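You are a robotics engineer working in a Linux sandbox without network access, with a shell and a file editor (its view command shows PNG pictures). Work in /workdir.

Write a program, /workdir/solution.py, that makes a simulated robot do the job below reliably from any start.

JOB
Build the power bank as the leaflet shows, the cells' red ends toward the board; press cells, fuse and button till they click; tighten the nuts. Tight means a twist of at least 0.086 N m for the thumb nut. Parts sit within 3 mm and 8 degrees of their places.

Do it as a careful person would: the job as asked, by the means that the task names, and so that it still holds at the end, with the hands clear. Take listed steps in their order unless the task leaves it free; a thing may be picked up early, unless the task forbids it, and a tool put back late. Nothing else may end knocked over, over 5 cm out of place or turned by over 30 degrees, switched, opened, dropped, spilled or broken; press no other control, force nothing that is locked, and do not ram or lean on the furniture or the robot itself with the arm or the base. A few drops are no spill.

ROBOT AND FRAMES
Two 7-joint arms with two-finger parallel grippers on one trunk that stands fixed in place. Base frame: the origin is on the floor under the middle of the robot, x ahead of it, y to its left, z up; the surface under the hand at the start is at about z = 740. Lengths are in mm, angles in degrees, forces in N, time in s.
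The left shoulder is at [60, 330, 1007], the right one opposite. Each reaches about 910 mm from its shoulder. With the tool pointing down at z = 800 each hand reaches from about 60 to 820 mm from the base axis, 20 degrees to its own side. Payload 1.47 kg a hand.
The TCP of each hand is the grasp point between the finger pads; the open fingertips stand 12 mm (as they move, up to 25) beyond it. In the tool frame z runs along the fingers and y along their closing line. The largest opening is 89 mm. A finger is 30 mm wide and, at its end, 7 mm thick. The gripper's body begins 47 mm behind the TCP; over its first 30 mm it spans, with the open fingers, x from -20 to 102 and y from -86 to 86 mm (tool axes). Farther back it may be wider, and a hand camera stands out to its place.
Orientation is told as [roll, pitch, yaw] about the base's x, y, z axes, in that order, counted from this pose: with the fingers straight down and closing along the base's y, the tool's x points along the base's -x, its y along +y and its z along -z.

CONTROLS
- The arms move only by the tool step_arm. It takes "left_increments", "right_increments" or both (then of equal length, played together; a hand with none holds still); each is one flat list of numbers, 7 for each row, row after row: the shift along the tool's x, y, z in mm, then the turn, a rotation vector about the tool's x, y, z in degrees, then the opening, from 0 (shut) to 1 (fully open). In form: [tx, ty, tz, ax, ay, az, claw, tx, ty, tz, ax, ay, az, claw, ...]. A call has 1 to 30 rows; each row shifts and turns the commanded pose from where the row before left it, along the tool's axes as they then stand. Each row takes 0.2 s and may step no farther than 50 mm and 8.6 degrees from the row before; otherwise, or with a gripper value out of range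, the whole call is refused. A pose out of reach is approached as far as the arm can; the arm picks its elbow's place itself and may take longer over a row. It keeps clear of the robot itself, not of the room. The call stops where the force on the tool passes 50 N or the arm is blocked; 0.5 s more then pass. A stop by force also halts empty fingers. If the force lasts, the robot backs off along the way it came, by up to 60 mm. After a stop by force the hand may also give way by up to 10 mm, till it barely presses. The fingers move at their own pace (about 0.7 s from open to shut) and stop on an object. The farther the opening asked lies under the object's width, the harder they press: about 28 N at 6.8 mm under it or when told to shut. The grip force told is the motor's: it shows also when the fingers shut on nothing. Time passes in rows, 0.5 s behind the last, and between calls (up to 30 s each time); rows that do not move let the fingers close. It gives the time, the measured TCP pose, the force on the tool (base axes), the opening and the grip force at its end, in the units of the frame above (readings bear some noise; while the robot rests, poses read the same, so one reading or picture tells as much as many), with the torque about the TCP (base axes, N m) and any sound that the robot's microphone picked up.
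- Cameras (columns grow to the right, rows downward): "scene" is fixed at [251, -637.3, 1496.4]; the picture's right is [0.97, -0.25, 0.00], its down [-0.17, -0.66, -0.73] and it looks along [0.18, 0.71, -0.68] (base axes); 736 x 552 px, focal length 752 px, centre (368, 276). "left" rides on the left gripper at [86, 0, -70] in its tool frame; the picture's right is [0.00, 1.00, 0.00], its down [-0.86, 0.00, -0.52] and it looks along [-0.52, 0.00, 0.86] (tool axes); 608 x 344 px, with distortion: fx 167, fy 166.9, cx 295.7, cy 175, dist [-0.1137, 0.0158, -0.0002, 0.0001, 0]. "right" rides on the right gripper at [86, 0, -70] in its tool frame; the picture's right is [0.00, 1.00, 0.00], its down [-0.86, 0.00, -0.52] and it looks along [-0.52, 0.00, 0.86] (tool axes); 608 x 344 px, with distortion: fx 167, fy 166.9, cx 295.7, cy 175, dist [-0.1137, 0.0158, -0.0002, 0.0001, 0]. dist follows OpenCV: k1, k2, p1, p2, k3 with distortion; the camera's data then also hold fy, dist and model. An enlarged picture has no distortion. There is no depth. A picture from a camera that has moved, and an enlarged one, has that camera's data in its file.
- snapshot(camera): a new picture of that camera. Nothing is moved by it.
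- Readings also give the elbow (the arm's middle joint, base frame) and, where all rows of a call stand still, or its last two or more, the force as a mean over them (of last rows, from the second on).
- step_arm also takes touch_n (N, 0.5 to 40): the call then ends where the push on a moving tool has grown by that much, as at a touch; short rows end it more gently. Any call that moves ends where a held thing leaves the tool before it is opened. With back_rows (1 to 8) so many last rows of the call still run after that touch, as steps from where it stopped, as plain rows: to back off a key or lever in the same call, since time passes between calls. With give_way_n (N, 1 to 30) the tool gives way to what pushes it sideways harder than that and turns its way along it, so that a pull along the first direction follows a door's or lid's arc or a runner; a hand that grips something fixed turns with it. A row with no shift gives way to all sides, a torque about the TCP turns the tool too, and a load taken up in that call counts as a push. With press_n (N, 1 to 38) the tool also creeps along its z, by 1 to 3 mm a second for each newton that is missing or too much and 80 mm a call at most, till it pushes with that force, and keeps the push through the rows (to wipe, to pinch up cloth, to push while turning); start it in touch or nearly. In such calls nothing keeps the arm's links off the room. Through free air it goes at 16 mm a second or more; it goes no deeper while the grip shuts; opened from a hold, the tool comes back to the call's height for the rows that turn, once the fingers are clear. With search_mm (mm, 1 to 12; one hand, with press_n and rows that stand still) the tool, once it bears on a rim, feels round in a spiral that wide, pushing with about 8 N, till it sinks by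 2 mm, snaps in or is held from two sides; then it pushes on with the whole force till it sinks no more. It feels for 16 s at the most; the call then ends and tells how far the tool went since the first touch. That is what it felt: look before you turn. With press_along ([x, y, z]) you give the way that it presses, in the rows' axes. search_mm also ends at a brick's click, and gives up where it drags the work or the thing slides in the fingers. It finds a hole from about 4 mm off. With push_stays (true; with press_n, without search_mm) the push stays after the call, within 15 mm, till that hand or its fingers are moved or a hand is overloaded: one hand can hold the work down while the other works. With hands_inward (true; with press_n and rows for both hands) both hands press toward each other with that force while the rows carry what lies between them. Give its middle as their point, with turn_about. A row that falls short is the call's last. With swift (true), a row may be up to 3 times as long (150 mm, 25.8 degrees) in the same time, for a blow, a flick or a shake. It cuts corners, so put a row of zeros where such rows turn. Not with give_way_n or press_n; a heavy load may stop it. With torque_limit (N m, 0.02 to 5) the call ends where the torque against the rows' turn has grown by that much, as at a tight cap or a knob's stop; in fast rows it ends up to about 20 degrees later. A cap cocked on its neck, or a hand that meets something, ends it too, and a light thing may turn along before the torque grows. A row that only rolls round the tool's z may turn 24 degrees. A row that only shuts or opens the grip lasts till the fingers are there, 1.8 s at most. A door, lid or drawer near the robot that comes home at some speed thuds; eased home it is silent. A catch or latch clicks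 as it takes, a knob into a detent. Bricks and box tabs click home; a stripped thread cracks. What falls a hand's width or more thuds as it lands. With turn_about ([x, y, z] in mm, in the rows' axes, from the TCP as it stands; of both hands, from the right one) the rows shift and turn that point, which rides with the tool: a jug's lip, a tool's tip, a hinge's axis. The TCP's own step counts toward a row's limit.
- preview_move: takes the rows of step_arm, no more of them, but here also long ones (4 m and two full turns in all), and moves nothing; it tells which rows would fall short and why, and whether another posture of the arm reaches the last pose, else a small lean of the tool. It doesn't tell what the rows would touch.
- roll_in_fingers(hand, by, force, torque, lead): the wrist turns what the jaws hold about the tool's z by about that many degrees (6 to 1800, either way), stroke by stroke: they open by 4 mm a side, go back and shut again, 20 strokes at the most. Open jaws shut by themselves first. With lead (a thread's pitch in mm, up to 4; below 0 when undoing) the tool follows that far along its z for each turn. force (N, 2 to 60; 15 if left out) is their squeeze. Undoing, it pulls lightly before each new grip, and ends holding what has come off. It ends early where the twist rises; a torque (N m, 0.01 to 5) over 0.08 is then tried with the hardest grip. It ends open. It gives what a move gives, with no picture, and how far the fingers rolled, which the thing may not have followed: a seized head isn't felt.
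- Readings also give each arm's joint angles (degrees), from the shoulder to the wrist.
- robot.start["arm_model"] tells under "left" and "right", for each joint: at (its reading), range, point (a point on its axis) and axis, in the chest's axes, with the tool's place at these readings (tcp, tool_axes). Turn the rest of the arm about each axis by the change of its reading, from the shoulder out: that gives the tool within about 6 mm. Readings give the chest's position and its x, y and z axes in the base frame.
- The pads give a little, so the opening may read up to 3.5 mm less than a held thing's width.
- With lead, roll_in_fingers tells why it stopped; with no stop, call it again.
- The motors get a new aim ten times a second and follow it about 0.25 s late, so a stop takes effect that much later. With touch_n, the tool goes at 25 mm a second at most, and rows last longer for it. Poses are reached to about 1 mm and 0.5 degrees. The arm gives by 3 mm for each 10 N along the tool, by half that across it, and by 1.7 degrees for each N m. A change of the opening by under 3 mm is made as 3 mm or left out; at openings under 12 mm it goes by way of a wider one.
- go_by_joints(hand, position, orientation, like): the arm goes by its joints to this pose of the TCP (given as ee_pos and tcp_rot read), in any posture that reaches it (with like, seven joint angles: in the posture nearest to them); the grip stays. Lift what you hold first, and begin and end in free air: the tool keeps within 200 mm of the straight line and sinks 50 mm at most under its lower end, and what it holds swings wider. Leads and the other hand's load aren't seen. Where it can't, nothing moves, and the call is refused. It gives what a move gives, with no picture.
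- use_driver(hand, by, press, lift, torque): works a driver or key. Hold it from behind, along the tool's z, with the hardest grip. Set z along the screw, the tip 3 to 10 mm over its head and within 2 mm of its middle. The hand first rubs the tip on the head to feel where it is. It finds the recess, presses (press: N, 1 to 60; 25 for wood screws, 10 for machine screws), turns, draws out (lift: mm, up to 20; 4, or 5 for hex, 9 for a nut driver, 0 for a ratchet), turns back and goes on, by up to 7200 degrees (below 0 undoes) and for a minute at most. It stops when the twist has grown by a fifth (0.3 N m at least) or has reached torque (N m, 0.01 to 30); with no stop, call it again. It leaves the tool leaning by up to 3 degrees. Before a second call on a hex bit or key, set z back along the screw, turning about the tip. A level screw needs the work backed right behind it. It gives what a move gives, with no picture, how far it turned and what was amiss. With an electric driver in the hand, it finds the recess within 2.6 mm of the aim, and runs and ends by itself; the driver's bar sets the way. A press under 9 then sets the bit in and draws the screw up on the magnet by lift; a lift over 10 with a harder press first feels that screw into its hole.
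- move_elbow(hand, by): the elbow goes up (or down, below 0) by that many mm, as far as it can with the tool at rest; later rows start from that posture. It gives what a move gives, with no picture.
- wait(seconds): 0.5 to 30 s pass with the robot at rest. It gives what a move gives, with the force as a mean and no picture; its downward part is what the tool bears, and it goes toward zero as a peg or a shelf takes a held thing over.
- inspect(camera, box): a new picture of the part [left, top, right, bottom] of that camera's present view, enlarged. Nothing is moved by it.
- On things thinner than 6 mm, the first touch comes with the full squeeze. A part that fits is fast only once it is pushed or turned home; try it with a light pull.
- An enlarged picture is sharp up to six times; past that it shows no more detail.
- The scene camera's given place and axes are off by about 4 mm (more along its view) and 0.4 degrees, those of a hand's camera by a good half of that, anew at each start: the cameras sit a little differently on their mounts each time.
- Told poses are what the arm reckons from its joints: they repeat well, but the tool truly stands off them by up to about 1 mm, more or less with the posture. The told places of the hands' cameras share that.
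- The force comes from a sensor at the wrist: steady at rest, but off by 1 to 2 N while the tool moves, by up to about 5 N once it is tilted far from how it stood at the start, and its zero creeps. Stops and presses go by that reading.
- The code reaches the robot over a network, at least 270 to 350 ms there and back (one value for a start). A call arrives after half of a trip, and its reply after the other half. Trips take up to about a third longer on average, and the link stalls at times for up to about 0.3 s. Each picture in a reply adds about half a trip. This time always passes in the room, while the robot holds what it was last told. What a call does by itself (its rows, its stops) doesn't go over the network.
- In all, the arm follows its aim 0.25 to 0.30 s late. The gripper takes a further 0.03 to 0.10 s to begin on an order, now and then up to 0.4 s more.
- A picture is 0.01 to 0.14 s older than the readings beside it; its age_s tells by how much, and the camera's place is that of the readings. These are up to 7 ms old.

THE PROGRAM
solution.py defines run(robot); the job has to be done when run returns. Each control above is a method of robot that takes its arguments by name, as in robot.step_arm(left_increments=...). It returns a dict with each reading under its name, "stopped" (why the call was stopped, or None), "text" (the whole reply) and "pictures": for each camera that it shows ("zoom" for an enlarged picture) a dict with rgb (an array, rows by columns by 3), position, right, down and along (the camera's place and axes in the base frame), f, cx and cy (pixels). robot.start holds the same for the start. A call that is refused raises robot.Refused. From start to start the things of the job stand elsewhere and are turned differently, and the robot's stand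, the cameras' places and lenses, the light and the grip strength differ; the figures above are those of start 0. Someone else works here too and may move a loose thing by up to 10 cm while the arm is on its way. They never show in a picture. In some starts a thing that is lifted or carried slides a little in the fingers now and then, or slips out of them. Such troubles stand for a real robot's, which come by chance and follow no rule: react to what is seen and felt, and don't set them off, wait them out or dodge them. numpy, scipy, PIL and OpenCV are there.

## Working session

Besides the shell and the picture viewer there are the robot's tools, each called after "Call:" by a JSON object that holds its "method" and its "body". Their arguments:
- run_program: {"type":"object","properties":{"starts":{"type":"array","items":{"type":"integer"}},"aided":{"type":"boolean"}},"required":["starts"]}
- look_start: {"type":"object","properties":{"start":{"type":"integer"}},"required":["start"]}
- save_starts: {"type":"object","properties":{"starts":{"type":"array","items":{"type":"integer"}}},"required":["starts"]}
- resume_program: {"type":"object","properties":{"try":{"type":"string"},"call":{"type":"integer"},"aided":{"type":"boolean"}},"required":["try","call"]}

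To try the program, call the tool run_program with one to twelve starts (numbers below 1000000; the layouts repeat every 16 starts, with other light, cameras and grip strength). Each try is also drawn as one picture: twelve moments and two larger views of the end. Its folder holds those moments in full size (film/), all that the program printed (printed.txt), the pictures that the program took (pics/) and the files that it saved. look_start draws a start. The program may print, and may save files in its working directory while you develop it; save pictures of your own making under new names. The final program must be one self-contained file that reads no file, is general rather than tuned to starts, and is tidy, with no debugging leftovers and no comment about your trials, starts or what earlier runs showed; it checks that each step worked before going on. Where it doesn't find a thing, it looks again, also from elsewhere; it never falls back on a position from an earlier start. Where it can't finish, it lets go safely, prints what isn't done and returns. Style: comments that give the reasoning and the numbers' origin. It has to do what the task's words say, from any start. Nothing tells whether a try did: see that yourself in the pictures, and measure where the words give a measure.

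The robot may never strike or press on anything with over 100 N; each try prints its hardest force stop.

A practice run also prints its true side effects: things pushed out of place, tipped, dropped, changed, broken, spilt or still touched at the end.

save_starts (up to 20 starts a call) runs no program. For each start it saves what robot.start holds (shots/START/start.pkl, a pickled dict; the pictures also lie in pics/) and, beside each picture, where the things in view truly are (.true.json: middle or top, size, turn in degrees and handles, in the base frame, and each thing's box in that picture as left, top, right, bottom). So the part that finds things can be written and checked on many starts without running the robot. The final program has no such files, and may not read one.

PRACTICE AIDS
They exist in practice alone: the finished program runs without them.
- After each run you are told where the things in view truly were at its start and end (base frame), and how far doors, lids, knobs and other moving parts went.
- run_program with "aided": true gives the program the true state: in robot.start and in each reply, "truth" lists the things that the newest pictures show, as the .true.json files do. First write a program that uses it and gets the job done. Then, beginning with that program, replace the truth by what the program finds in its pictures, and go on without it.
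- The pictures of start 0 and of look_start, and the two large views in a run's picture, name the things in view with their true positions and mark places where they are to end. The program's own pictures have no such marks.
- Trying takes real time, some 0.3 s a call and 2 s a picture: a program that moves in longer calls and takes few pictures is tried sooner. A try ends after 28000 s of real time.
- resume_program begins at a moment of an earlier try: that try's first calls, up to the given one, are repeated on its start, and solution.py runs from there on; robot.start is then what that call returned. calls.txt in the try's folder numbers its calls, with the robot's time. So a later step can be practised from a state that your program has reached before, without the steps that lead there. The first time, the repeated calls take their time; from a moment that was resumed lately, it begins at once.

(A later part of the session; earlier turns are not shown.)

```bash
cd /workdir && cat sol/04_arm.py sol/06_bench.py
```

```text
# ---------------------------------------------------------------- arms and their cameras

OPEN = 88.7
WRIST = 247            # from the TCP back to the wrist, by the arm's model
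NEAREST, FARTHEST = 275, 704  # the wrist's range from the shoulder, a little within what the arm can do
SHY = 215              # how far it stays from the other arm's pedestal
CARRY_Z = TABLE_Z + 60  # nothing of the kit stands higher than 53 mm


def between(start, goal, step):
    """Poses along the straight way, at most this far and 8 degrees apart."""
    way = np.concatenate([goal[:3, 3] - start[:3, 3], rotation_vector(goal[:3, :3] @ start[:3, :3].T)])
    count = int(np.ceil(max(np.linalg.norm(way[:3]) / step, np.linalg.norm(way[3:]) / 8, 1e-6)))
    return [nudged(start, way * (i + 1) / count) for i in range(count)]


def backed(T, distance):
    """The tool drawn back along its fingers."""
    return T @ at(z=-distance)


def raised(T, distance):
    return at(z=distance) @ T


class Eye:
    """A hand's camera."""

    def __init__(self, arm):
        self.arm, self.lens = arm, arm.robot.start["pictures"][arm.hand]
        self.correction, self.table_colour, self.pairs = np.eye(4), None, []
        self.compare(self.lens)

    def compare(self, picture):
        """The tool's reading has an offset and a jitter that its camera's told place lacks. Least squares
        over all pairs of the two give that offset and the camera's mount. Gives the tool's pose by the camera."""
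        arm, told = self.arm, camera_pose(picture)
        self.pairs.append((arm.reading, told))
        slopes = np.vstack([np.hstack([tool[:3, :3], -np.eye(3, 2)]) for tool, _ in self.pairs] + [0.5 * np.eye(2, 5, 3)])
        gaps = np.concatenate([(camera - tool)[:3, 3] for tool, camera in self.pairs] + [np.zeros(2)])
        place, arm.offset = np.split(np.append(np.linalg.lstsq(slopes, gaps, rcond=None)[0], 0), 2)
        axes = Rotation.from_matrix([tool[:3, :3].T @ camera[:3, :3] for tool, camera in self.pairs]).mean()
        self.mount = pose(place, axes.as_matrix())
        return told @ inverse(self.mount)

    def look(self, points):
        """An enlarged view that holds these points."""
        arm, lens = self.arm, self.lens
        q = carry(inverse(arm.tool @ self.mount), points)
        flat = q[:, :2] / np.maximum(q[:, 2:], 20)
        square = np.minimum((flat ** 2).sum(1, keepdims=True), 4)
        uv = [lens["cx"], lens["cy"]] + lens["f"] * flat * (1 + lens["dist"][0] * square + lens["dist"][1] * square ** 2)
        size = np.array(lens["rgb"].shape[1::-1], float)
        low, high = np.clip(uv.min(0), 0, size), np.clip(uv.max(0), 0, size)
        half = size * np.clip(((high - low) / size).max(), 1 / 6, 1) / 2  # sharp up to six times
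        middle = np.clip((low + high) / 2, half, size - half)
        box = [float(v) for v in (*(middle - half), *(middle + half))]
        picture = arm.robot.inspect(camera=arm.hand, box=box)["pictures"]["zoom"]
        return View(picture, self, self.compare(picture), arm.opening)


@dataclass
class Held:
    model: Model
    pose: np.ndarray  # in the tool's frame


class Arm:
    """One arm. Each has its own idea of the case's and the table's place, as its told poses are off by a millimetre."""

    def __init__(self, robot, hand):
        self.robot, self.hand, self.side = robot, hand, 1 if hand == "left" else -1
        self.shoulder = np.array([60.0, 330.0 * self.side, 1007.0])
        self.clicked = False  # stays set till the next part is put in
        self.offset = np.zeros(3)
        self.read(robot.start)
        self.aim, self.asked = self.tool, OPEN  # the commanded pose and opening
        self.eye, self.held, self.case = Eye(self), None, None
        self.table_z, self.parked = TABLE_Z, False

    def read(self, reply):
        axes = Rotation.from_euler("xyz", reply[self.hand + "_tcp_rot"], degrees=True).as_matrix() @ DOWN
        self.reading = pose(reply[self.hand + "_ee_pos"], axes)
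        self.tool = at(*-self.offset) @ self.reading
        self.opening, self.joints = reply[self.hand + "_gripper_width"], reply[self.hand + "_joint angles"]
        self.clicked |= any(sound in reply["text"].partition("heard")[2] for sound in ("snap", "click"))

    def wrist(self, T):
        return T[:3, 3] - WRIST * T[:3, 2] - self.shoulder

    def roll(self, T):
        """The last joint's angle at this pose, with the elbow straight up."""
        return wrap(self.side * (tool_yaw(T) - bearing(self.wrist(T))) - 180)

    def shortfall(self, T):
        """The level shift that would bring the wrist within its range."""
        wrist = self.wrist(T)
        flat, farthest = wrist[:2], np.sqrt(max(FARTHEST ** 2 - wrist[2] ** 2, 0))
        allowed = unit(flat) * np.clip(np.linalg.norm(flat), NEAREST, farthest)
        beside = allowed + [0, 2 * self.shoulder[1]]
        return np.append(allowed + unit(beside) * max(0.0, SHY - np.linalg.norm(beside)) - flat, 0).round(1)

    def strain(self, T):
        """How awkward the pose is: about 0 to 1, or infinite where the arm should not go."""
        roll, reach = abs(self.roll(T)), np.linalg.norm(self.wrist(T))
        # Near the last joint's limit of 175 degrees the elbow swings out to spare it: far, unless the arm is stretched.
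        if roll > (172 if reach > 600 else 150) or self.shortfall(T).any() or T[1, 3] * self.side < -330:
            return np.inf
        return (roll / 200) ** 2 + (roll > 150) + ((reach - 480) / 400) ** 2

    def follow(self, path, **options):
        """Moves through these poses. Tells whether a touch (touch_n) ended the move."""
        self.parked = False
        for first in range(0, len(path), 30):
            poses, rows = [self.aim] + path[first:first + 30], []
            for step in (inverse(a) @ b for a, b in zip(poses, poses[1:])):
                rows += [float(v) for v in (*step[:3, 3], *rotation_vector(step[:3, :3]), self.asked / OPEN)]
            reply = self.robot.step_arm(**{self.hand + "_increments": rows}, **options)
            self.read(reply)
            why, self.aim = reply["stopped"], self.tool
            if why and "as much as was asked" in why:
                return True
            if self.held and self.opening < 1:
                raise Dropped(carry(self.tool, self.held.pose[:3, 3]))
            if why and "search_mm" not in options:
                raise Setback(f"the {self.hand} arm stopped: {why}")
            miss = self.tool[:3, 3] - poses[-1][:3, 3]
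            if "press_n" not in options and np.linalg.norm(miss) > 12:
                raise Setback(f"the {self.hand} arm fell short")
            if "press_n" not in options and np.linalg.norm(miss) < 2.5:
                # The reading has its jitter and the commanded pose its drift: the truth lies between.
                self.aim = nudged(poses[-1], np.append(miss, rotation_vector(self.tool[:3, :3] @ poses[-1][:3, :3].T)) / 2)
        return False

    def move(self, goal, step=40):
        self.follow(between(self.aim, goal, step))

    def feel(self, goal, near):
        """Goes toward goal along the fingers, slowly over the last `near` mm; gives how much of the way was left."""
        # The arm runs on for a third of a second after a touch, and each millimetre adds 3 N.
        turn_in = backed(goal, near)
        path = between(self.aim, turn_in, 5) if self.left(goal) > near + 0.5 else [backed(goal, self.left(goal) - 0.5)]
        touched = self.follow(path + between(path[-1], goal, 1.2), touch_n=3)
        return self.left(goal) if touched else 0.0

    def left(self, goal):
        return float((goal[:3, 3] - self.tool[:3, 3]) @ goal[:3, 2])

    def press(self, force, path=None, **options):
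        """Pushes along the fingers. The loaded arm bends away from its shoulder, so the push is aimed a little back."""
        way = self.aim[:3, 2] - 0.12 * unit(self.wrist(self.aim) * [1, 1, 0]) * (path is None)
        self.follow(path or [self.aim] * 2, press_n=force, press_along=(self.aim[:3, :3].T @ unit(way)).tolist(), **options)

    def grip(self, opening):
        self.asked = min(opening, OPEN)
        if opening:
            self.held = None
        self.follow([self.aim])

    def lowest(self, T):
        """The height of the fingertips, or of what they hold, with the tool at T."""
        points = [(x, 0, fingertip(0)) for x in (-15, 15)]
        if self.held:
            points += list(carry(self.held.pose, self.held.model.corners))
        return carry(T, points)[:, 2].min()

    def above(self, T, z=CARRY_Z):
        return raised(T, max(0.0, z - self.lowest(T)))

    def rise(self):
        if self.lowest(self.aim) < CARRY_Z - 5:
            self.move(self.above(self.aim), 25)

    def glide(self, goal):
        """Goes to goal in an arc, turning the way that the last joint has room for, and comes to rest."""
        start = self.aim
        swing = wrap(tool_yaw(goal) - tool_yaw(start))
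        room = bearing(self.wrist(goal)) - bearing(self.wrist(start)) + self.side * (self.roll(goal) - self.joints[6])
        swing += 360 * round((room - swing) / 360)
        lean = rotation_vector(start[:3, :3].T @ turn(z=-swing) @ goal[:3, :3])
        shift = goal[:3, 3] - start[:3, 3]
        count = np.ceil(max(np.linalg.norm(shift * [1, 1, 2]) / 40, (abs(swing) + np.linalg.norm(lean)) / 8, 1))
        ends = [np.hypot(*self.wrist(T)[:2]) for T in (start, goal)]
        path = []
        for t in np.arange(1, count + 1) / count:
            high = t * t if shift[2] < 0 else t * (2 - t)  # stay high for as long as possible
            T = pose(start[:3, 3] + shift * [t, t, high], turn(z=swing * t) @ start[:3, :3] @ turn(*lean * t))
            wrist = self.wrist(T)[:2]  # it is kept within the arm's range on the way
            T[:2, 3] += unit(wrist) * np.clip(np.linalg.norm(wrist), min(300, *ends), max(680, *ends)) - wrist
            path += between(path[-1] if path else start, T, 48)
        self.follow(path + [goal])

    def untwist(self):
        """While the upper arm stands upright, the first and third joints are in line and drift against each other,
        which costs reach. In that same posture they can be set back without the hand straying far."""
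        self.glide(tool_at(460, self.shoulder[1], 980, 180))
        with suppress(self.robot.Refused):
            self.read(self.robot.go_by_joints(hand=self.hand, position=self.aim[:3, 3].tolist(),
                                              orientation=[0, 0, 180], like=[0, 0, 0, 115, 0, 65, 0]))
            self.aim = self.tool

    def travel(self, goal, opening=None):
        """Goes to goal over everything on the bench."""
        self.rise()
        self.asked = self.asked if opening is None else min(opening, OPEN)
        if abs(self.joints[2]) > 55 and span(goal[:3, 3], self.aim[:3, 3]) > 30:
            self.untwist()
        self.glide(goal)

    def park(self):
        """Beside the robot and high up, out of the other arm's way."""
        if not self.parked:
            self.travel(tool_at(300, 500 * self.side, 1000, 180 + 35 * self.side))
            self.parked = True


# ---------------------------------------------------------------- the bench

def square(middle, half):
    return np.array(middle) + [(x, y, 0) for x in (-half, half) for y in (-half, half)]


class Bench:
    """What views from high up tell: the table's edges, the leaflet's foot, free places and likely parts."""
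    LOW, HIGH = (160, -400), (860, 400)  # all that the arms reach in front of the robot

    def __init__(self, views):
        self.views, self.leads = views, {}
        self.plan = plan = Plan(views, self.LOW, self.HIGH, TABLE_Z, 2)
        table = cv2.medianBlur((plan.layer("table") > 0.5).astype(np.uint8), 3)
        self.room = cv2.distanceTransform(table, cv2.DIST_L2, 3) * plan.step
        count, labels, stats, _ = cv2.connectedComponentsWithStats((self.room > 6).astype(np.uint8))
        if count < 2:
            raise Stuck("the table is not in view")
        areas = stats[1:, cv2.CC_STAT_AREA]
        wide = np.isin(labels, 1 + np.flatnonzero(areas > 0.1 * areas.max())).astype(np.uint8)
        self.top = cv2.fillConvexPoly(np.zeros(table.shape, np.float32), cv2.convexHull(cv2.findNonZero(wide)), 1)
        self.last_x = self.LOW[0] + plan.step * (len(table) - table[::-1].argmax(0))  # where the table is last seen

    def case_guess(self):
        """The case is the long grey thing on a wooden jig."""
        pattern = [Patch("grey", 1, 216, 50), Patch("grey", -1, 224, 56, border=8), Patch("wood", 0.5, 224, 56, border=6)]
        found = Plan(self.views, self.LOW, self.HIGH, TABLE_Z + 20, 3).match(pattern, 0.9, 250)
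        return at(*found[0][1][:2], TABLE_Z, found[0][2] - 90) if found else None

    def leaflet_foot(self, case):
        ys = self.LOW[1] + self.plan.step * np.arange(len(self.last_x))
        return np.percentile(self.last_x[np.abs(ys - case[1, 3]) < 200], 10)

    def on_table(self, points):
        return self.plan.read(self.top, points) > 0.5

    def leads_for(self, kind):
        """Where such parts seem to lie. The list is kept, so that a lead is followed only once."""
        if kind.name not in self.leads:
            found = []
            for _, T, _ in sightings(kind, self.views, self.LOW, self.HIGH, TABLE_Z, 2, 0.45):
                if self.on_table(square(T[:3, 3], 8)).any() and all(span(T[:3, 3], p) > 15 for p in found):
                    found.append(T[:3, 3])
            if kind.model is PLATE:  # they share their colour with the circuit board
                found.sort(key=lambda p: any(span(p, board) < 38 for board in self.leads_for(BOARDS)[:1]))
            self.leads[kind.name] = found
        return self.leads[kind.name]


class Relief:
    """How high things stand round a part, told from their colours in a view from above."""
    HEIGHTS = {"table": 0, "wood": 7.2, "black": 8, "brass": 12, "orange": 12, "red": 20, "blue": 20, "clear": 20, "green": 28}
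    UNKNOWN = 40

    def __init__(self, view, kind, T, bench, table_z, built, slots):
        self.plan = plan = Plan([view], T[:2, 3] - 90, T[:2, 3] + 90, table_z, 1)
        shares = np.array([plan.layer(t) for t in self.HEIGHTS] + [np.full(plan.known.shape, 0.4)])
        heights = np.array([*self.HEIGHTS.values(), self.UNKNOWN], np.float32)[shares.argmax(0)]
        places = np.stack(np.meshgrid(*(np.arange(n) + low for n, low in zip(heights.shape, plan.low)), indexing="ij"), -1)
        for slot in slots:  # the plates' rack is thicker than the jig and the tray
            heights[(shares.argmax(0) == 1) & (np.linalg.norm(places - slot[:2], axis=-1) < 45)] = 12
        heights[~bench.on_table(places) | ~plan.known] = 0
        itself = cv2.dilate(silhouette(kind.model, T, view).astype(np.uint8), np.ones((5, 5), np.uint8))
        heights[sample(itself, plan.pixels[0]) > 0] = 0
        heights = cv2.morphologyEx(heights, cv2.MORPH_OPEN, np.ones((3, 3), np.uint8))  # blended colours along edges
        broad = cv2.morphologyEx(heights, cv2.MORPH_OPEN, np.ones((9, 9), np.uint8))
        heights[(heights == self.UNKNOWN) & (broad < self.UNKNOWN)] = 12  # screw heads and highlights
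        # The power bank is known better from its models than from its colours.
        solids = [carry(P, np.vstack([s.corners(s.bottom), s.corners(s.top)])) for model, P in built for s in model.solids]
        for corners in sorted(solids, key=lambda c: c[:, 2].max()):
            hull = cv2.convexHull(np.round((corners[:, :2] - plan.low)[:, ::-1] * 16).astype(np.int32))
            cv2.fillConvexPoly(heights, hull, float(corners[:, 2].max() - table_z), shift=4)
        self.heights = heights + table_z
        self.distances = cv2.distanceTransform(((heights < 1) & bench.on_table(places)).astype(np.uint8), cv2.DIST_L2, 3)

    def room(self, point):
        """How far the nearest thing is from this place."""
        return float(self.plan.read(self.distances, point[None])[0])

    def buried(self, points):
        """Which of these points lie under the surface of something."""
        rows, columns = np.clip(np.round(points[:, :2] - self.plan.low).astype(int), 0, len(self.heights) - 2).T
        heights = self.heights[rows, columns]
        return (heights > points[:, 2]) & (heights > self.plan.z + 1)


@cache
def finger_soles(width, opening, margin):
    """Points, 1.5 mm apart, on the undersides of the fingers and on the way that they close along."""
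    points, inner = [], width / 2 + 1
    for rise, thickness in ((0, 7.5), (4, 9.5), (8, 12), (13, 16), (30, 40)):
        outer = opening / 2 + thickness + margin
        ys = np.linspace(inner, outer, int((outer - inner) / 1.5) + 2)
        points += [(x, side * y, fingertip(width) - rise)
                   for x in np.linspace(-15 - margin, 15 + margin, 21) for y in ys for side in (-1, 1)]
        inner = outer
    return np.array(points)
```

```bash
cd /workdir && cat lg.sh pl.sh sb.sh; W=200 ./lg.sh 35:58 -1 3 | grep -v "^ *step_arm\|snapshot" | head -150
```

```text
#!/bin/bash
# lg.sh run[:start] from_step to_step
d=$(python3 -c "from show import rdir; print(rdir('$1'))")
awk -v a="${2:--1}" -v b="${3:-99}" 'BEGIN{s=-1} /^==== step/{s=$3} s>=a && s<=b' $d/log.txt | grep -v "look left\|look right" | sed -E "s/ \| (left|right) joints allow[^|]*//; s/(left|right) joints allow[^|]*//; s/\{'touch_n': 3\}/T3/; s/, / /g" | cut -c1-${W:-230}
W=${W:-170} ./lg.sh $1 ${2:-0} ${3:-20} | awk '/@ plan/{p=$0;next} /@ (spot|measure)/{if($0!=last){print}; last=$0; next} /^#/{ if(p){print p;p=""}; if($0~/TOUCH|heard|stopped|press_n/ || prevT) print; prevT=($0~/ T3 /); next} {print}' | sed 's/ | stopped in row [0-9]* ([a-z]* hand)//; s/.press_along.: \[[^]]*\]//; s/J3 -\?[0-9]* J7 -\?[0-9]*//' | cut -c1-${W:-170}
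#!/bin/bash
# sb.sh run:start pattern before after
d=$(python3 -c "from show import rdir; print(rdir('$1'))")
W=${W:-200} ./lg.sh $1 | sed 's/.press_along.: \[[^]]*\]//; s/ | stopped in row [0-9]* ([a-z]* hand)//' | grep -B${3:-8} -A${4:-4} -m${5:-1} "$2"
#1 t3.4 r 13  [499.9 -200.9 1040.0] [-0.2 0.0 -90.0] F [0.0 0.3 0.1] w 88.9 J3 -48 J7 -70 
#2 t7.0 l 13  [500.5 199.7 1039.5] [0.0 0.2 89.9] F [-0.2 -0.2 -0.2] w 88.9 J3 -13 J7 -73 
  @ case [505.   2. 740.] leaflet 750.0 
#11 t18.4 l 17  [298.8 499.5 1000.3] [-0.1 -0.1 -144.7] F [0.1 -0.2 -0.2] w 88.9 J3 -20 J7 13 
#12 t21.3 r 10  [505.4 1.9 904.5] [-0.1 -0.2 -23.2] F [-0.2 -0.1 -0.3] w 88.9 J3 -36 J7 -130 
#14 t25.2 r 12  [505.2 1.7 835.4] [0.0 0.0 -103.5] F [0.0 -0.1 0.1] w 88.9 J3 -48 J7 -60 
#16 t29.1 r 11  [505.2 2.0 905.2] [0.2 0.1 176.4] F [-0.3 -0.1 0.0] w 88.9 J3 -66 J7 16 
#18 t32.7 r 11  [505.7 2.3 834.6] [0.1 0.1 97.0] F [-0.1 -0.3 0.1] w 88.9 J3 -72 J7 86 
  @ cal fits [np.float64(0.67) np.float64(0.66) np.float64(0.68) np.float64(0.67)] [508.7    5.83 740.  ] 0.05 
#20 t49.7 r 13  [460.1 -330.8 978.8] [-0.3 -0.3 -179.8] F [-0.3 -0.1 0.2] w 0.0 J3 -127 J7 -18 
#21 t53.3 r go_by_joints {'position': [460.02492898127093 -330.01531319043386 979.4] 'orientation': [0 0 180] 'like': [0 0 0 115 0 65 0]} [460.2 -329.9 979.0] [0.1 -0.1 -179.9] F [-0.4 -0.1 -0.1] w 0.
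#22 t57.0 r 13  [483.0 29.1 825.5] [-0.1 0.1 -179.9] F [-0.3 0.2 0.3] w 0.0 J3 18 J7 48 
#23 t60.2 r 14 T3 [482.5 29.2 801.6] [-0.1 0.1 -179.9] F [0.3 0.0 0.8] w 0.0 J3 17 J7 48 | stopped in row 11 (right hand): TOUCH
#24 t61.5 r 1  [482.4 28.7 825.1] [-0.1 0.1 -179.9] F [-0.1 0.0 0.2] w 0.0 J3 18 J7 48 
  @ calibrated right 740.1 [ 0.36 -2.12  4.81  0.11  0.21  0.07] [508.71   5.83 740.1    0.    -0.02   0.05] 
#25 t67.5 r 18  [299.5 -500.3 999.8] [0.0 0.0 145.1] F [-0.1 -0.1 0.2] w 0.0 J3 -18 J7 11 
#26 t71.8 l 17  [508.3 5.3 833.9] [-0.2 0.1 -95.9] F [-0.4 -0.4 0.1] w 88.9 J3 24 J7 130 
#28 t75.7 l 12  [508.1 5.4 904.8] [0.0 -0.1 -176.0] F [0.3 -0.3 0.0] w 88.9 J3 38 J7 51 
#30 t79.4 l 11  [507.7 5.2 834.4] [0.1 0.0 104.4] F [0.2 -0.2 -0.3] w 88.9 J3 48 J7 -19 
#32 t83.3 l 12  [507.9 5.2 904.9] [0.0 -0.2 24.2] F [0.0 0.0 0.0] w 88.9 J3 68 J7 -95 
  @ cal fits [np.float64(0.65) np.float64(0.69) np.float64(0.69) np.float64(0.63)] [508.22   4.96 740.  ] -0.21 
#34 t101.2 l 21  [459.6 329.8 980.3] [0.0 0.1 180.0] F [0.0 -0.2 -0.2] w 0.0 J3 126 J7 19 
#35 t105.1 l go_by_joints {'position': [459.9412419186914 329.9624406789924 980.15] 'orientation': [0 0 180] 'like': [0 0 0 115 0 65 0]} [459.7 329.3 980.7] [-0.1 -0.1 -179.9] F [-0.1 -0.4 -0.2] w 0.0
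#36 t108.4 l 12  [481.3 29.1 824.2] [0.1 -0.1 179.7] F [-0.2 -0.5 0.4] w 0.0 J3 17 J7 41 
#37 t111.9 l 14 T3 [481.9 28.9 801.4] [0.2 0.0 179.7] F [0.3 -0.4 0.3] w 0.0 J3 16 J7 42 | stopped in row 13 (left hand): TOUCH
#38 t113.2 l 1  [481.2 29.9 824.5] [0.2 -0.1 179.7] F [0.1 -0.4 -0.1] w 0.0 J3 17 J7 41 
  @ calibrated left 739.91 [-1.29 -0.03 10.35 -0.01  0.14  0.14] [508.22   4.96 739.91  -0.02  -0.01  -0.21] 
==== step 0 contact plate call 38 t113.2 cpu 31
#39 t121.4 l 7  [420.6 -119.6 854.5] [-0.3 0.0 135.0] F [0.0 -0.3 -0.3] w 88.9 J3 27 J7 17 
#41 t123.7 l 4  [481.4 -180.2 854.5] [-0.2 -0.1 135.1] F [0.1 -0.4 -0.2] w 88.9 J3 24 J7 15 
  @ spot contact plate [ 480.81 -182.76  741.48   11.8  -121.42 -121.42] 0.31 [d001]
  @ spot contact plate [ 480.81 -182.76  741.48   11.8  -121.42 -121.42] 0.31 [d002]
  @ spot contact plate [ 484.79 -202.73  740.99   89.71    8.57    8.55] 0.28 [d003]
  @ spot contact plate [ 484.79 -202.73  740.99   89.71    8.57    8.55] 0.28 [d004]
  @ spot contact plate [ 472.49 -192.43  741.39   74.18  -61.01  -61.04] 0.28 [d005]
  @ spot contact plate [ 472.49 -192.43  741.39   74.18  -61.01  -61.04] 0.28 [d006]
  @ spot contact plate [ 512.49 -199.72  754.9     0.      0.    106.52] 0.09 [d007]
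  @ spot contact plate [ 512.49 -199.72  754.9     0.      0.    106.52] 0.09 [d008]
#43 t133.5 l 15  [400.0 200.5 1039.0] [-0.2 0.1 90.2] F [0.2 -0.2 -0.2] w 88.9 J3 13 J7 -74 
#44 t137.8 r 17  [399.3 -200.1 1039.0] [-0.1 -0.3 -90.1] F [0.1 -0.2 -0.1] w 88.9 J3 -10 J7 -65 
#53 t151.9 l 17  [299.9 500.1 999.1] [0.0 -0.3 -145.3] F [0.3 -0.5 0.0] w 88.9 J3 2 J7 -2 
#54 t155.1 r 11  [408.7 -249.0 854.9] [-0.1 0.0 -149.9] F [0.0 0.2 0.2] w 88.9 J3 -7 J7 -16 
#56 t157.4 r 4  [477.7 -308.9 854.9] [0.0 0.0 -149.8] F [-0.1 0.4 0.0] w 88.9 J3 -13 J7 -27 
  @ spot contact plate [ 485.7  -201.55  741.16   89.66    9.06    9.04] 0.39 [d009]
  @ spot contact plate [ 485.7  -201.55  741.16   89.66    9.06    9.04] 0.39 [d010]
  @ spot contact plate [ 481.47 -181.12  741.43   11.47 -121.63 -121.59] 0.36 [d011]
  @ spot contact plate [ 481.47 -181.12  741.43   11.47 -121.63 -121.59] 0.36 [d012]
  @ spot contact plate [ 474.26 -195.82  741.44   74.63  -60.17  -60.12] 0.25 [d013]
  @ spot contact plate [ 474.26 -195.82  741.44   74.63  -60.17  -60.12] 0.25 [d014]
  @ spot contact plate [ 508.06 -189.34  755.08   -0.01    0.    -75.48] 0.15 [d015]
  @ spot contact plate [ 508.06 -189.34  755.08   -0.01    0.    -75.48] 0.15 [d016]
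#58 t171.8 r 5  [376.6 -400.4 854.2] [0.0 0.1 -165.1] F [0.4 -0.2 -0.1] w 88.9 J3 -21 J7 -20 
#60 t174.2 r 4  [427.9 -475.6 855.0] [0.0 0.0 -165.1] F [0.1 0.0 0.2] w 88.9 J3 -28 J7 -34 
#62 t180.2 r 14  [589.5 -200.2 1040.0] [0.0 0.1 -89.8] F [0.1 -0.1 0.2] w 88.9 J3 -10 J7 -78 
#63 t184.6 l 17  [590.8 200.2 1039.6] [0.1 -0.1 90.3] F [0.3 -0.5 -0.2] w 88.9 J3 20 J7 -72 
#72 t198.9 l 17  [300.0 500.3 999.2] [0.1 0.3 -145.0] F [-0.1 -0.2 -0.1] w 88.9 J3 2 J7 -2 
#73 t202.4 r 13  [387.5 -289.8 855.1] [0.0 -0.2 -179.9] F [0.2 0.2 0.2] w 88.9 J3 -11 J7 10 
#75 t204.7 r 4  [417.6 -204.8 855.3] [-0.1 0.1 -179.8] F [0.3 -0.1 0.1] w 88.9 J3 -4 J7 20 
  @ spot contact plate [ 466.26 -282.26  741.75   88.47  -19.44  -19.43] 0.14 [d017]
  @ spot contact plate [ 466.26 -282.26  741.75   88.47  -19.44  -19.43] 0.14 [d018]
  @ spot contact plate [ 487.33 -201.29  741.24   89.7     9.06    9.03] 0.3 [d019]
  @ spot contact plate [ 487.33 -201.29  741.24   89.7     9.06    9.03] 0.3 [d020]
#77 t211.9 r 9  [329.2 9.5 855.2] [0.2 0.1 -120.4] F [-0.1 0.4 0.0] w 88.9 J3 12 J7 -7 
#79 t214.4 r 4  [271.2 77.4 855.0] [0.2 0.1 -120.1] F [0.3 -0.1 -0.1] w 88.9 J3 17 J7 5 
  @ spot contact plate [378.42  86.16 755.37   0.03   0.05 179.98] 0.89 [d021]
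  @ spot contact plate [378.42  86.16 755.37   0.03   0.05 179.98] 0.89 [d022]
  @ plan right seat 0.13 12.5 [378.43  86.17 785.54] 179.98 
#81 t219.7 r 9  [378.9 85.0 824.4] [-0.1 -0.2 -179.8] F [0.1 0.0 0.2] w 12.2 J3 7 J7 54 
  @ measure [ 378.44   86.29  755.53   -0.06   -0.01 -179.94] [ 378.86   86.29  755.52   -0.06   -0.01 -179.95] 0.94 0.83 [d023]
  @ plan right seat 0.13 12.5 [378.88  86.3  785.69] -179.95 
#83 t222.0 r 1  [379.1 85.6 820.1] [0.0 -0.3 179.9] F [0.3 0.3 0.0] w 12.2 J3 7 J7 55 
#84 t225.2 r 11 T3 [379.2 85.7 784.9] [0.0 -0.3 179.8] F [0.3 0.0 0.0] w 12.2 J3 6 J7 55 
#85 t226.5 r 1  [378.8 85.7 785.9] [0.0 -0.3 179.8] F [0.2 -0.1 0.0] w 2.8 J3 6 J7 55 
#86 t228.1 r 3  [378.7 85.6 842.0] [0.0 -0.3 179.8] F [0.1 -0.3 -0.2] w 2.8 J3 7 J7 55 
#87 t230.0 r 5  [443.6 -40.5 842.9] [0.1 0.0 -179.8] F [0.1 -0.1 -0.1] w 2.8 J3 2 J7 38 
#88 t231.6 r 3  [509.6 -39.8 842.7] [0.2 0.0 -179.7] F [0.3 0.3 0.0] w 2.8 J3 -1 J7 32 
  @ in hand [ -0.02   0.    30.07 180.    -0.    -0.31] [ -0.17  -0.21  30.03 179.99   0.02  -0.3 ] 0.62 [d024]
  @ sight [508.79   6.21 739.75   0.    -0.04   0.03] 0.65 [0.03 0.02 0.04] [d025]
#90 t233.7 r 1  [509.1 -39.9 839.1] [0.1 0.0 -179.8] F [0.0 -0.2 -0.1] w 2.8 J3 -1 J7 32 
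#91 t238.2 r 19 T3 [509.4 -40.2 793.0] [0.2 -0.1 -179.8] F [-0.1 0.1 0.1] w 2.8 J3 -1 J7 32 | stopped in row 18 (right hand): TOUCH
  @ lowered 0.83 [ 0.46 -0.15 -0.83] 
#92 t239.5 r 1  [509.4 -40.3 792.9] [-0.3 -0.3 180.0] F [-0.1 -0.4 0.1] w 12.9 J3 -1 J7 32 
#93 t240.8 r 2  [508.8 -40.4 824.5] [-0.3 -0.2 180.0] F [0.0 0.0 0.2] w 12.9 J3 -1 J7 32 
#94 t242.7 r 2  [508.1 -40.0 839.7] [0.2 -0.1 180.0] F [0.2 0.1 0.1] w 88.9 J3 -1 J7 33 
  @ sight [508.8    5.89 740.26  -0.01  -0.07  -0.  ] 0.62 [0.04 0.02 0.07] [d026]
  @ check [ 0.    0.28 -0.14 -0.01  0.02  0.29] 0.88 0.74 [d027]
==== step 1 contact plate call 95 t242.7 cpu 73
#96 t246.3 r 7  [310.6 -17.5 854.5] [0.2 0.1 -134.9] F [0.3 -0.1 -0.2] w 88.9 J3 11 J7 6 
#98 t248.6 r 4  [272.1 64.8 854.5] [0.2 0.1 -135.0] F [0.1 0.2 -0.1] w 88.9 J3 16 J7 19 
  @ spot contact plate [378.06  46.27 755.5   -0.03  -0.01   0.04] 0.81 [d028]
  @ spot contact plate [378.06  46.27 755.5   -0.03  -0.01   0.04] 0.81 [d029]
  @ plan right seat 0.16 12.5 [378.05  46.28 785.67] -179.96 
#100 t254.1 r 7  [378.8 45.7 824.4] [0.0 -0.2 179.9] F [0.1 -0.1 -0.1] w 12.2 J3 8 J7 52 
  @ measure [378.6   46.27 755.41  -0.01   0.06   0.04] [378.68  46.27 755.41  -0.01   0.06   0.04] 0.94 0.83 [d030]
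  @ plan right seat 0.16 12.5 [378.72  46.28 785.58] -179.96 
#102 t256.5 r 1  [379.1 45.1 820.3] [0.0 -0.2 -180.0] F [0.0 0.0 -0.2] w 12.2 J3 8 J7 52 
#103 t259.6 r 11 T3 [378.4 45.5 785.3] [0.0 -0.2 -180.0] F [0.3 -0.1 -0.1] w 12.2 J3 7 J7 53 
#104 t261.0 r 1  [378.5 45.6 785.5] [0.0 -0.2 -180.0] F [0.2 0.0 0.1] w 2.8 J3 7 J7 53 
#105 t262.5 r 3  [378.8 45.4 842.4] [-0.1 -0.1 -180.0] F [0.4 0.0 0.1] w 2.8 J3 8 J7 52 
#106 t264.0 r 3  [443.8 29.4 842.0] [-0.1 0.0 -180.0] F [0.3 0.0 -0.1] w 2.8 J3 6 J7 45 
#107 t265.5 r 3  [508.5 29.5 842.1] [-0.1 0.0 -180.0] F [0.3 -0.1 0.3] w 2.8 J3 5 J7 40 
  @ in hand [  0.16  -0.    30.06 180.    -0.    -0.16] [  0.04  -0.17  29.97 179.99   0.02  -0.17] 0.7 [d031]
  @ sight [508.78   6.28 739.9   -0.    -0.08   0.06] 0.65 [0.04 0.02 0.05] [d032]
#109 t267.8 r 1  [508.1 29.5 838.0] [-0.1 0.0 -180.0] F [0.3 -0.1 -0.1] w 2.8 J3 5 J7 40 
#110 t272.2 r 18 T3 [508.6 29.6 792.6] [-0.1 -0.1 -180.0] F [0.3 0.0 0.5] w 2.8 J3 2 J7 40 | stopped in row 18 (right hand): TOUCH
  @ lowered 0.34 [ 0.03  0.06 -0.34] 
#111 t273.7 r 1  [508.6 29.5 792.6] [-0.1 0.0 -180.0] F [0.2 0.1 0.4] w 12.9 J3 2 J7 40 
#112 t275.0 r 2  [508.2 29.6 824.5] [-0.1 -0.1 -180.0] F [0.1 0.0 -0.2] w 12.9 J3 2 J7 40 
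#113 t276.9 r 2  [508.2 30.1 839.0] [0.2 0.3 -180.0] F [0.4 -0.1 0.2] w 88.9 J3 2 J7 40 
  @ sight [508.85   6.06 739.93  -0.    -0.12  -0.03] 0.69 [0.04 0.02 0.06] [d033]
  @ check [ 0.01 -0.03 -0.1   0.    0.02  0.11] 0.88 0.75 [d034]
==== step 2 contact plate call 114 t276.9 cpu 77
#115 t281.3 r 12  [379.8 -356.5 855.4] [0.2 0.0 165.0] F [0.5 -0.3 -0.2] w 88.9 J3 -16 J7 17 
#117 t283.6 r 4  [430.2 -282.0 855.6] [0.3 0.0 165.1] F [0.1 -0.1 0.2] w 88.9 J3 -10 J7 24 
  @ spot contact plate [ 479.99 -450.84  755.05   -0.01   -0.    152.11] 0.16 [d035]
  @ spot contact plate [ 479.99 -450.84  755.05   -0.01   -0.    152.11] 0.16 [d036]
#119 t291.1 r 15  [499.9 -201.0 1040.9] [0.1 0.1 -89.7] F [0.4 -0.5 0.5] w 88.9 J3 -12 J7 -73 
#120 t295.4 l 17  [499.4 200.1 1039.8] [0.0 0.2 89.9] F [0.2 -0.3 -0.2] w 88.9 J3 15 J7 -75 
#129 t310.2 l 17  [299.2 500.2 1000.4] [-0.2 0.1 -145.0] F [0.3 -0.3 -0.6] w 88.9 J3 1 J7 -1 
#130 t313.8 r 13  [377.4 -376.2 854.8] [-0.3 -0.2 179.9] F [0.4 0.1 0.3] w 88.9 J3 -18 J7 -2 
#132 t316.1 r 4  [464.6 -376.2 855.0] [0.2 0.0 -180.0] F [0.4 0.2 0.2] w 88.9 J3 -18 J7 -6 
#134 t321.5 r 6  [397.2 -203.0 855.2] [0.1 0.1 -165.0] F [0.2 0.2 0.3] w 88.9 J3 -3 J7 7 
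#136 t323.8 r 4  [481.4 -180.8 854.4] [0.1 0.1 -165.1] F [0.1 0.3 0.0] w 88.9 J3 -4 J7 4 
  @ spot contact plate [ 493.77 -168.61  750.98   -0.     -0.     11.23] 0.34 [d037]
  @ spot contact plate [ 493.77 -168.61  750.98   -0.     -0.     11.23] 0.34 [d038]
  @ spot contact plate [ 485.41 -201.2   741.78   89.71    8.43    8.42] 0.23 [d039]
  @ spot contact plate [ 485.41 -201.2   741.78   89.71    8.43    8.42] 0.23 [d040]
  @ spot contact plate [ 496.51 -190.68  741.68   75.02  -59.47  -59.46] 0.21 [d041]
  @ spot contact plate [ 496.51 -190.68  741.68   75.02  -59.47  -59.46] 0.21 [d042]
#138 t334.3 r 4  [434.6 -79.9 855.1] [0.1 0.1 -149.9] F [0.4 0.0 0.1] w 88.9 J3 4 J7 4 
#140 t336.6 r 4  [510.1 -36.7 854.9] [0.0 -0.2 -149.9] F [0.2 -0.2 0.0] w 88.9 J3 1 J7 3 
#142 t342.6 r 12  [400.2 -201.1 1039.8] [-0.1 0.4 -90.1] F [0.4 0.2 0.4] w 88.9 J3 -6 J7 -67 
#143 t346.9 l 17  [400.6 199.2 1040.2] [-0.2 -0.3 90.1] F [0.0 -0.4 -0.5] w 88.9 J3 12 J7 -73 
#152 t361.5 l 17  [299.1 499.9 999.5] [0.1 -0.3 -144.7] F [0.2 -0.4 -0.7] w 88.9 J3 1 J7 -1 
#153 t364.8 r 12  [380.9 -400.1 855.2] [0.0 -0.1 -164.8] F [0.0 0.2 0.1] w 88.9 J3 -14 J7 -23 
#155 t367.1 r 4  [432.7 -473.4 855.2] [0.0 -0.1 -164.7] F [0.1 0.3 0.3] w 88.9 J3 -20 J7 -35 
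#157 t373.0 r 7  [409.7 -249.6 855.1] [0.0 0.3 -150.0] F [0.1 -0.1 0.2] w 88.9 J3 -2 J7 -17 
#159 t376.0 r 4  [478.0 -307.9 855.4] [0.0 -0.2 -150.0] F [0.2 -0.1 -0.2] w 88.9 J3 -7 J7 -27 
  @ spot contact plate [ 485.51 -201.55  741.52   89.65    9.05    9.01] 0.4 [d043]
  @ spot contact plate [ 485.51 -201.55  741.52   89.65    9.05    9.01] 0.4 [d044]
  @ spot contact plate [ 481.34 -181.27  741.39   11.37 -121.72 -121.58] 0.37 [d045]
  @ spot contact plate [ 481.34 -181.27  741.39   11.37 -121.72 -121.58] 0.37 [d046]
  @ spot contact plate [ 498.52 -211.57  755.07   -0.      0.     21.08] 0.12 [d047]
  @ spot contact plate [ 498.52 -211.57  755.07   -0.      0.     21.08] 0.12 [d048]
  @ spot contact plate [ 474.01 -195.76  741.52   74.57  -60.26  -60.22] 0.29 [d049]
  @ spot contact plate [ 474.01 -195.76  741.52   74.57  -60.26  -60.22] 0.29 [d050]
#161 t394.3 r 7  [440.6 -80.0 854.9] [-0.1 -0.2 -150.1] F [0.2 0.6 -0.1] w 88.9 J3 8 J7 4 
#163 t396.8 r 4  [508.3 -138.2 854.9] [0.0 0.3 -150.1] F [0.0 0.1 0.0] w 88.9 J3 4 J7 -6 
#165 t402.6 r 11  [590.1 -200.6 1040.5] [0.2 -0.2 -89.9] F [0.4 0.5 0.1] w 88.9 J3 5 J7 -75 
#166 t407.0 l 17  [590.1 199.6 1040.9] [-0.2 -0.1 89.8] F [-0.1 -0.1 -0.5] w 88.9 J3 19 J7 -73 
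```

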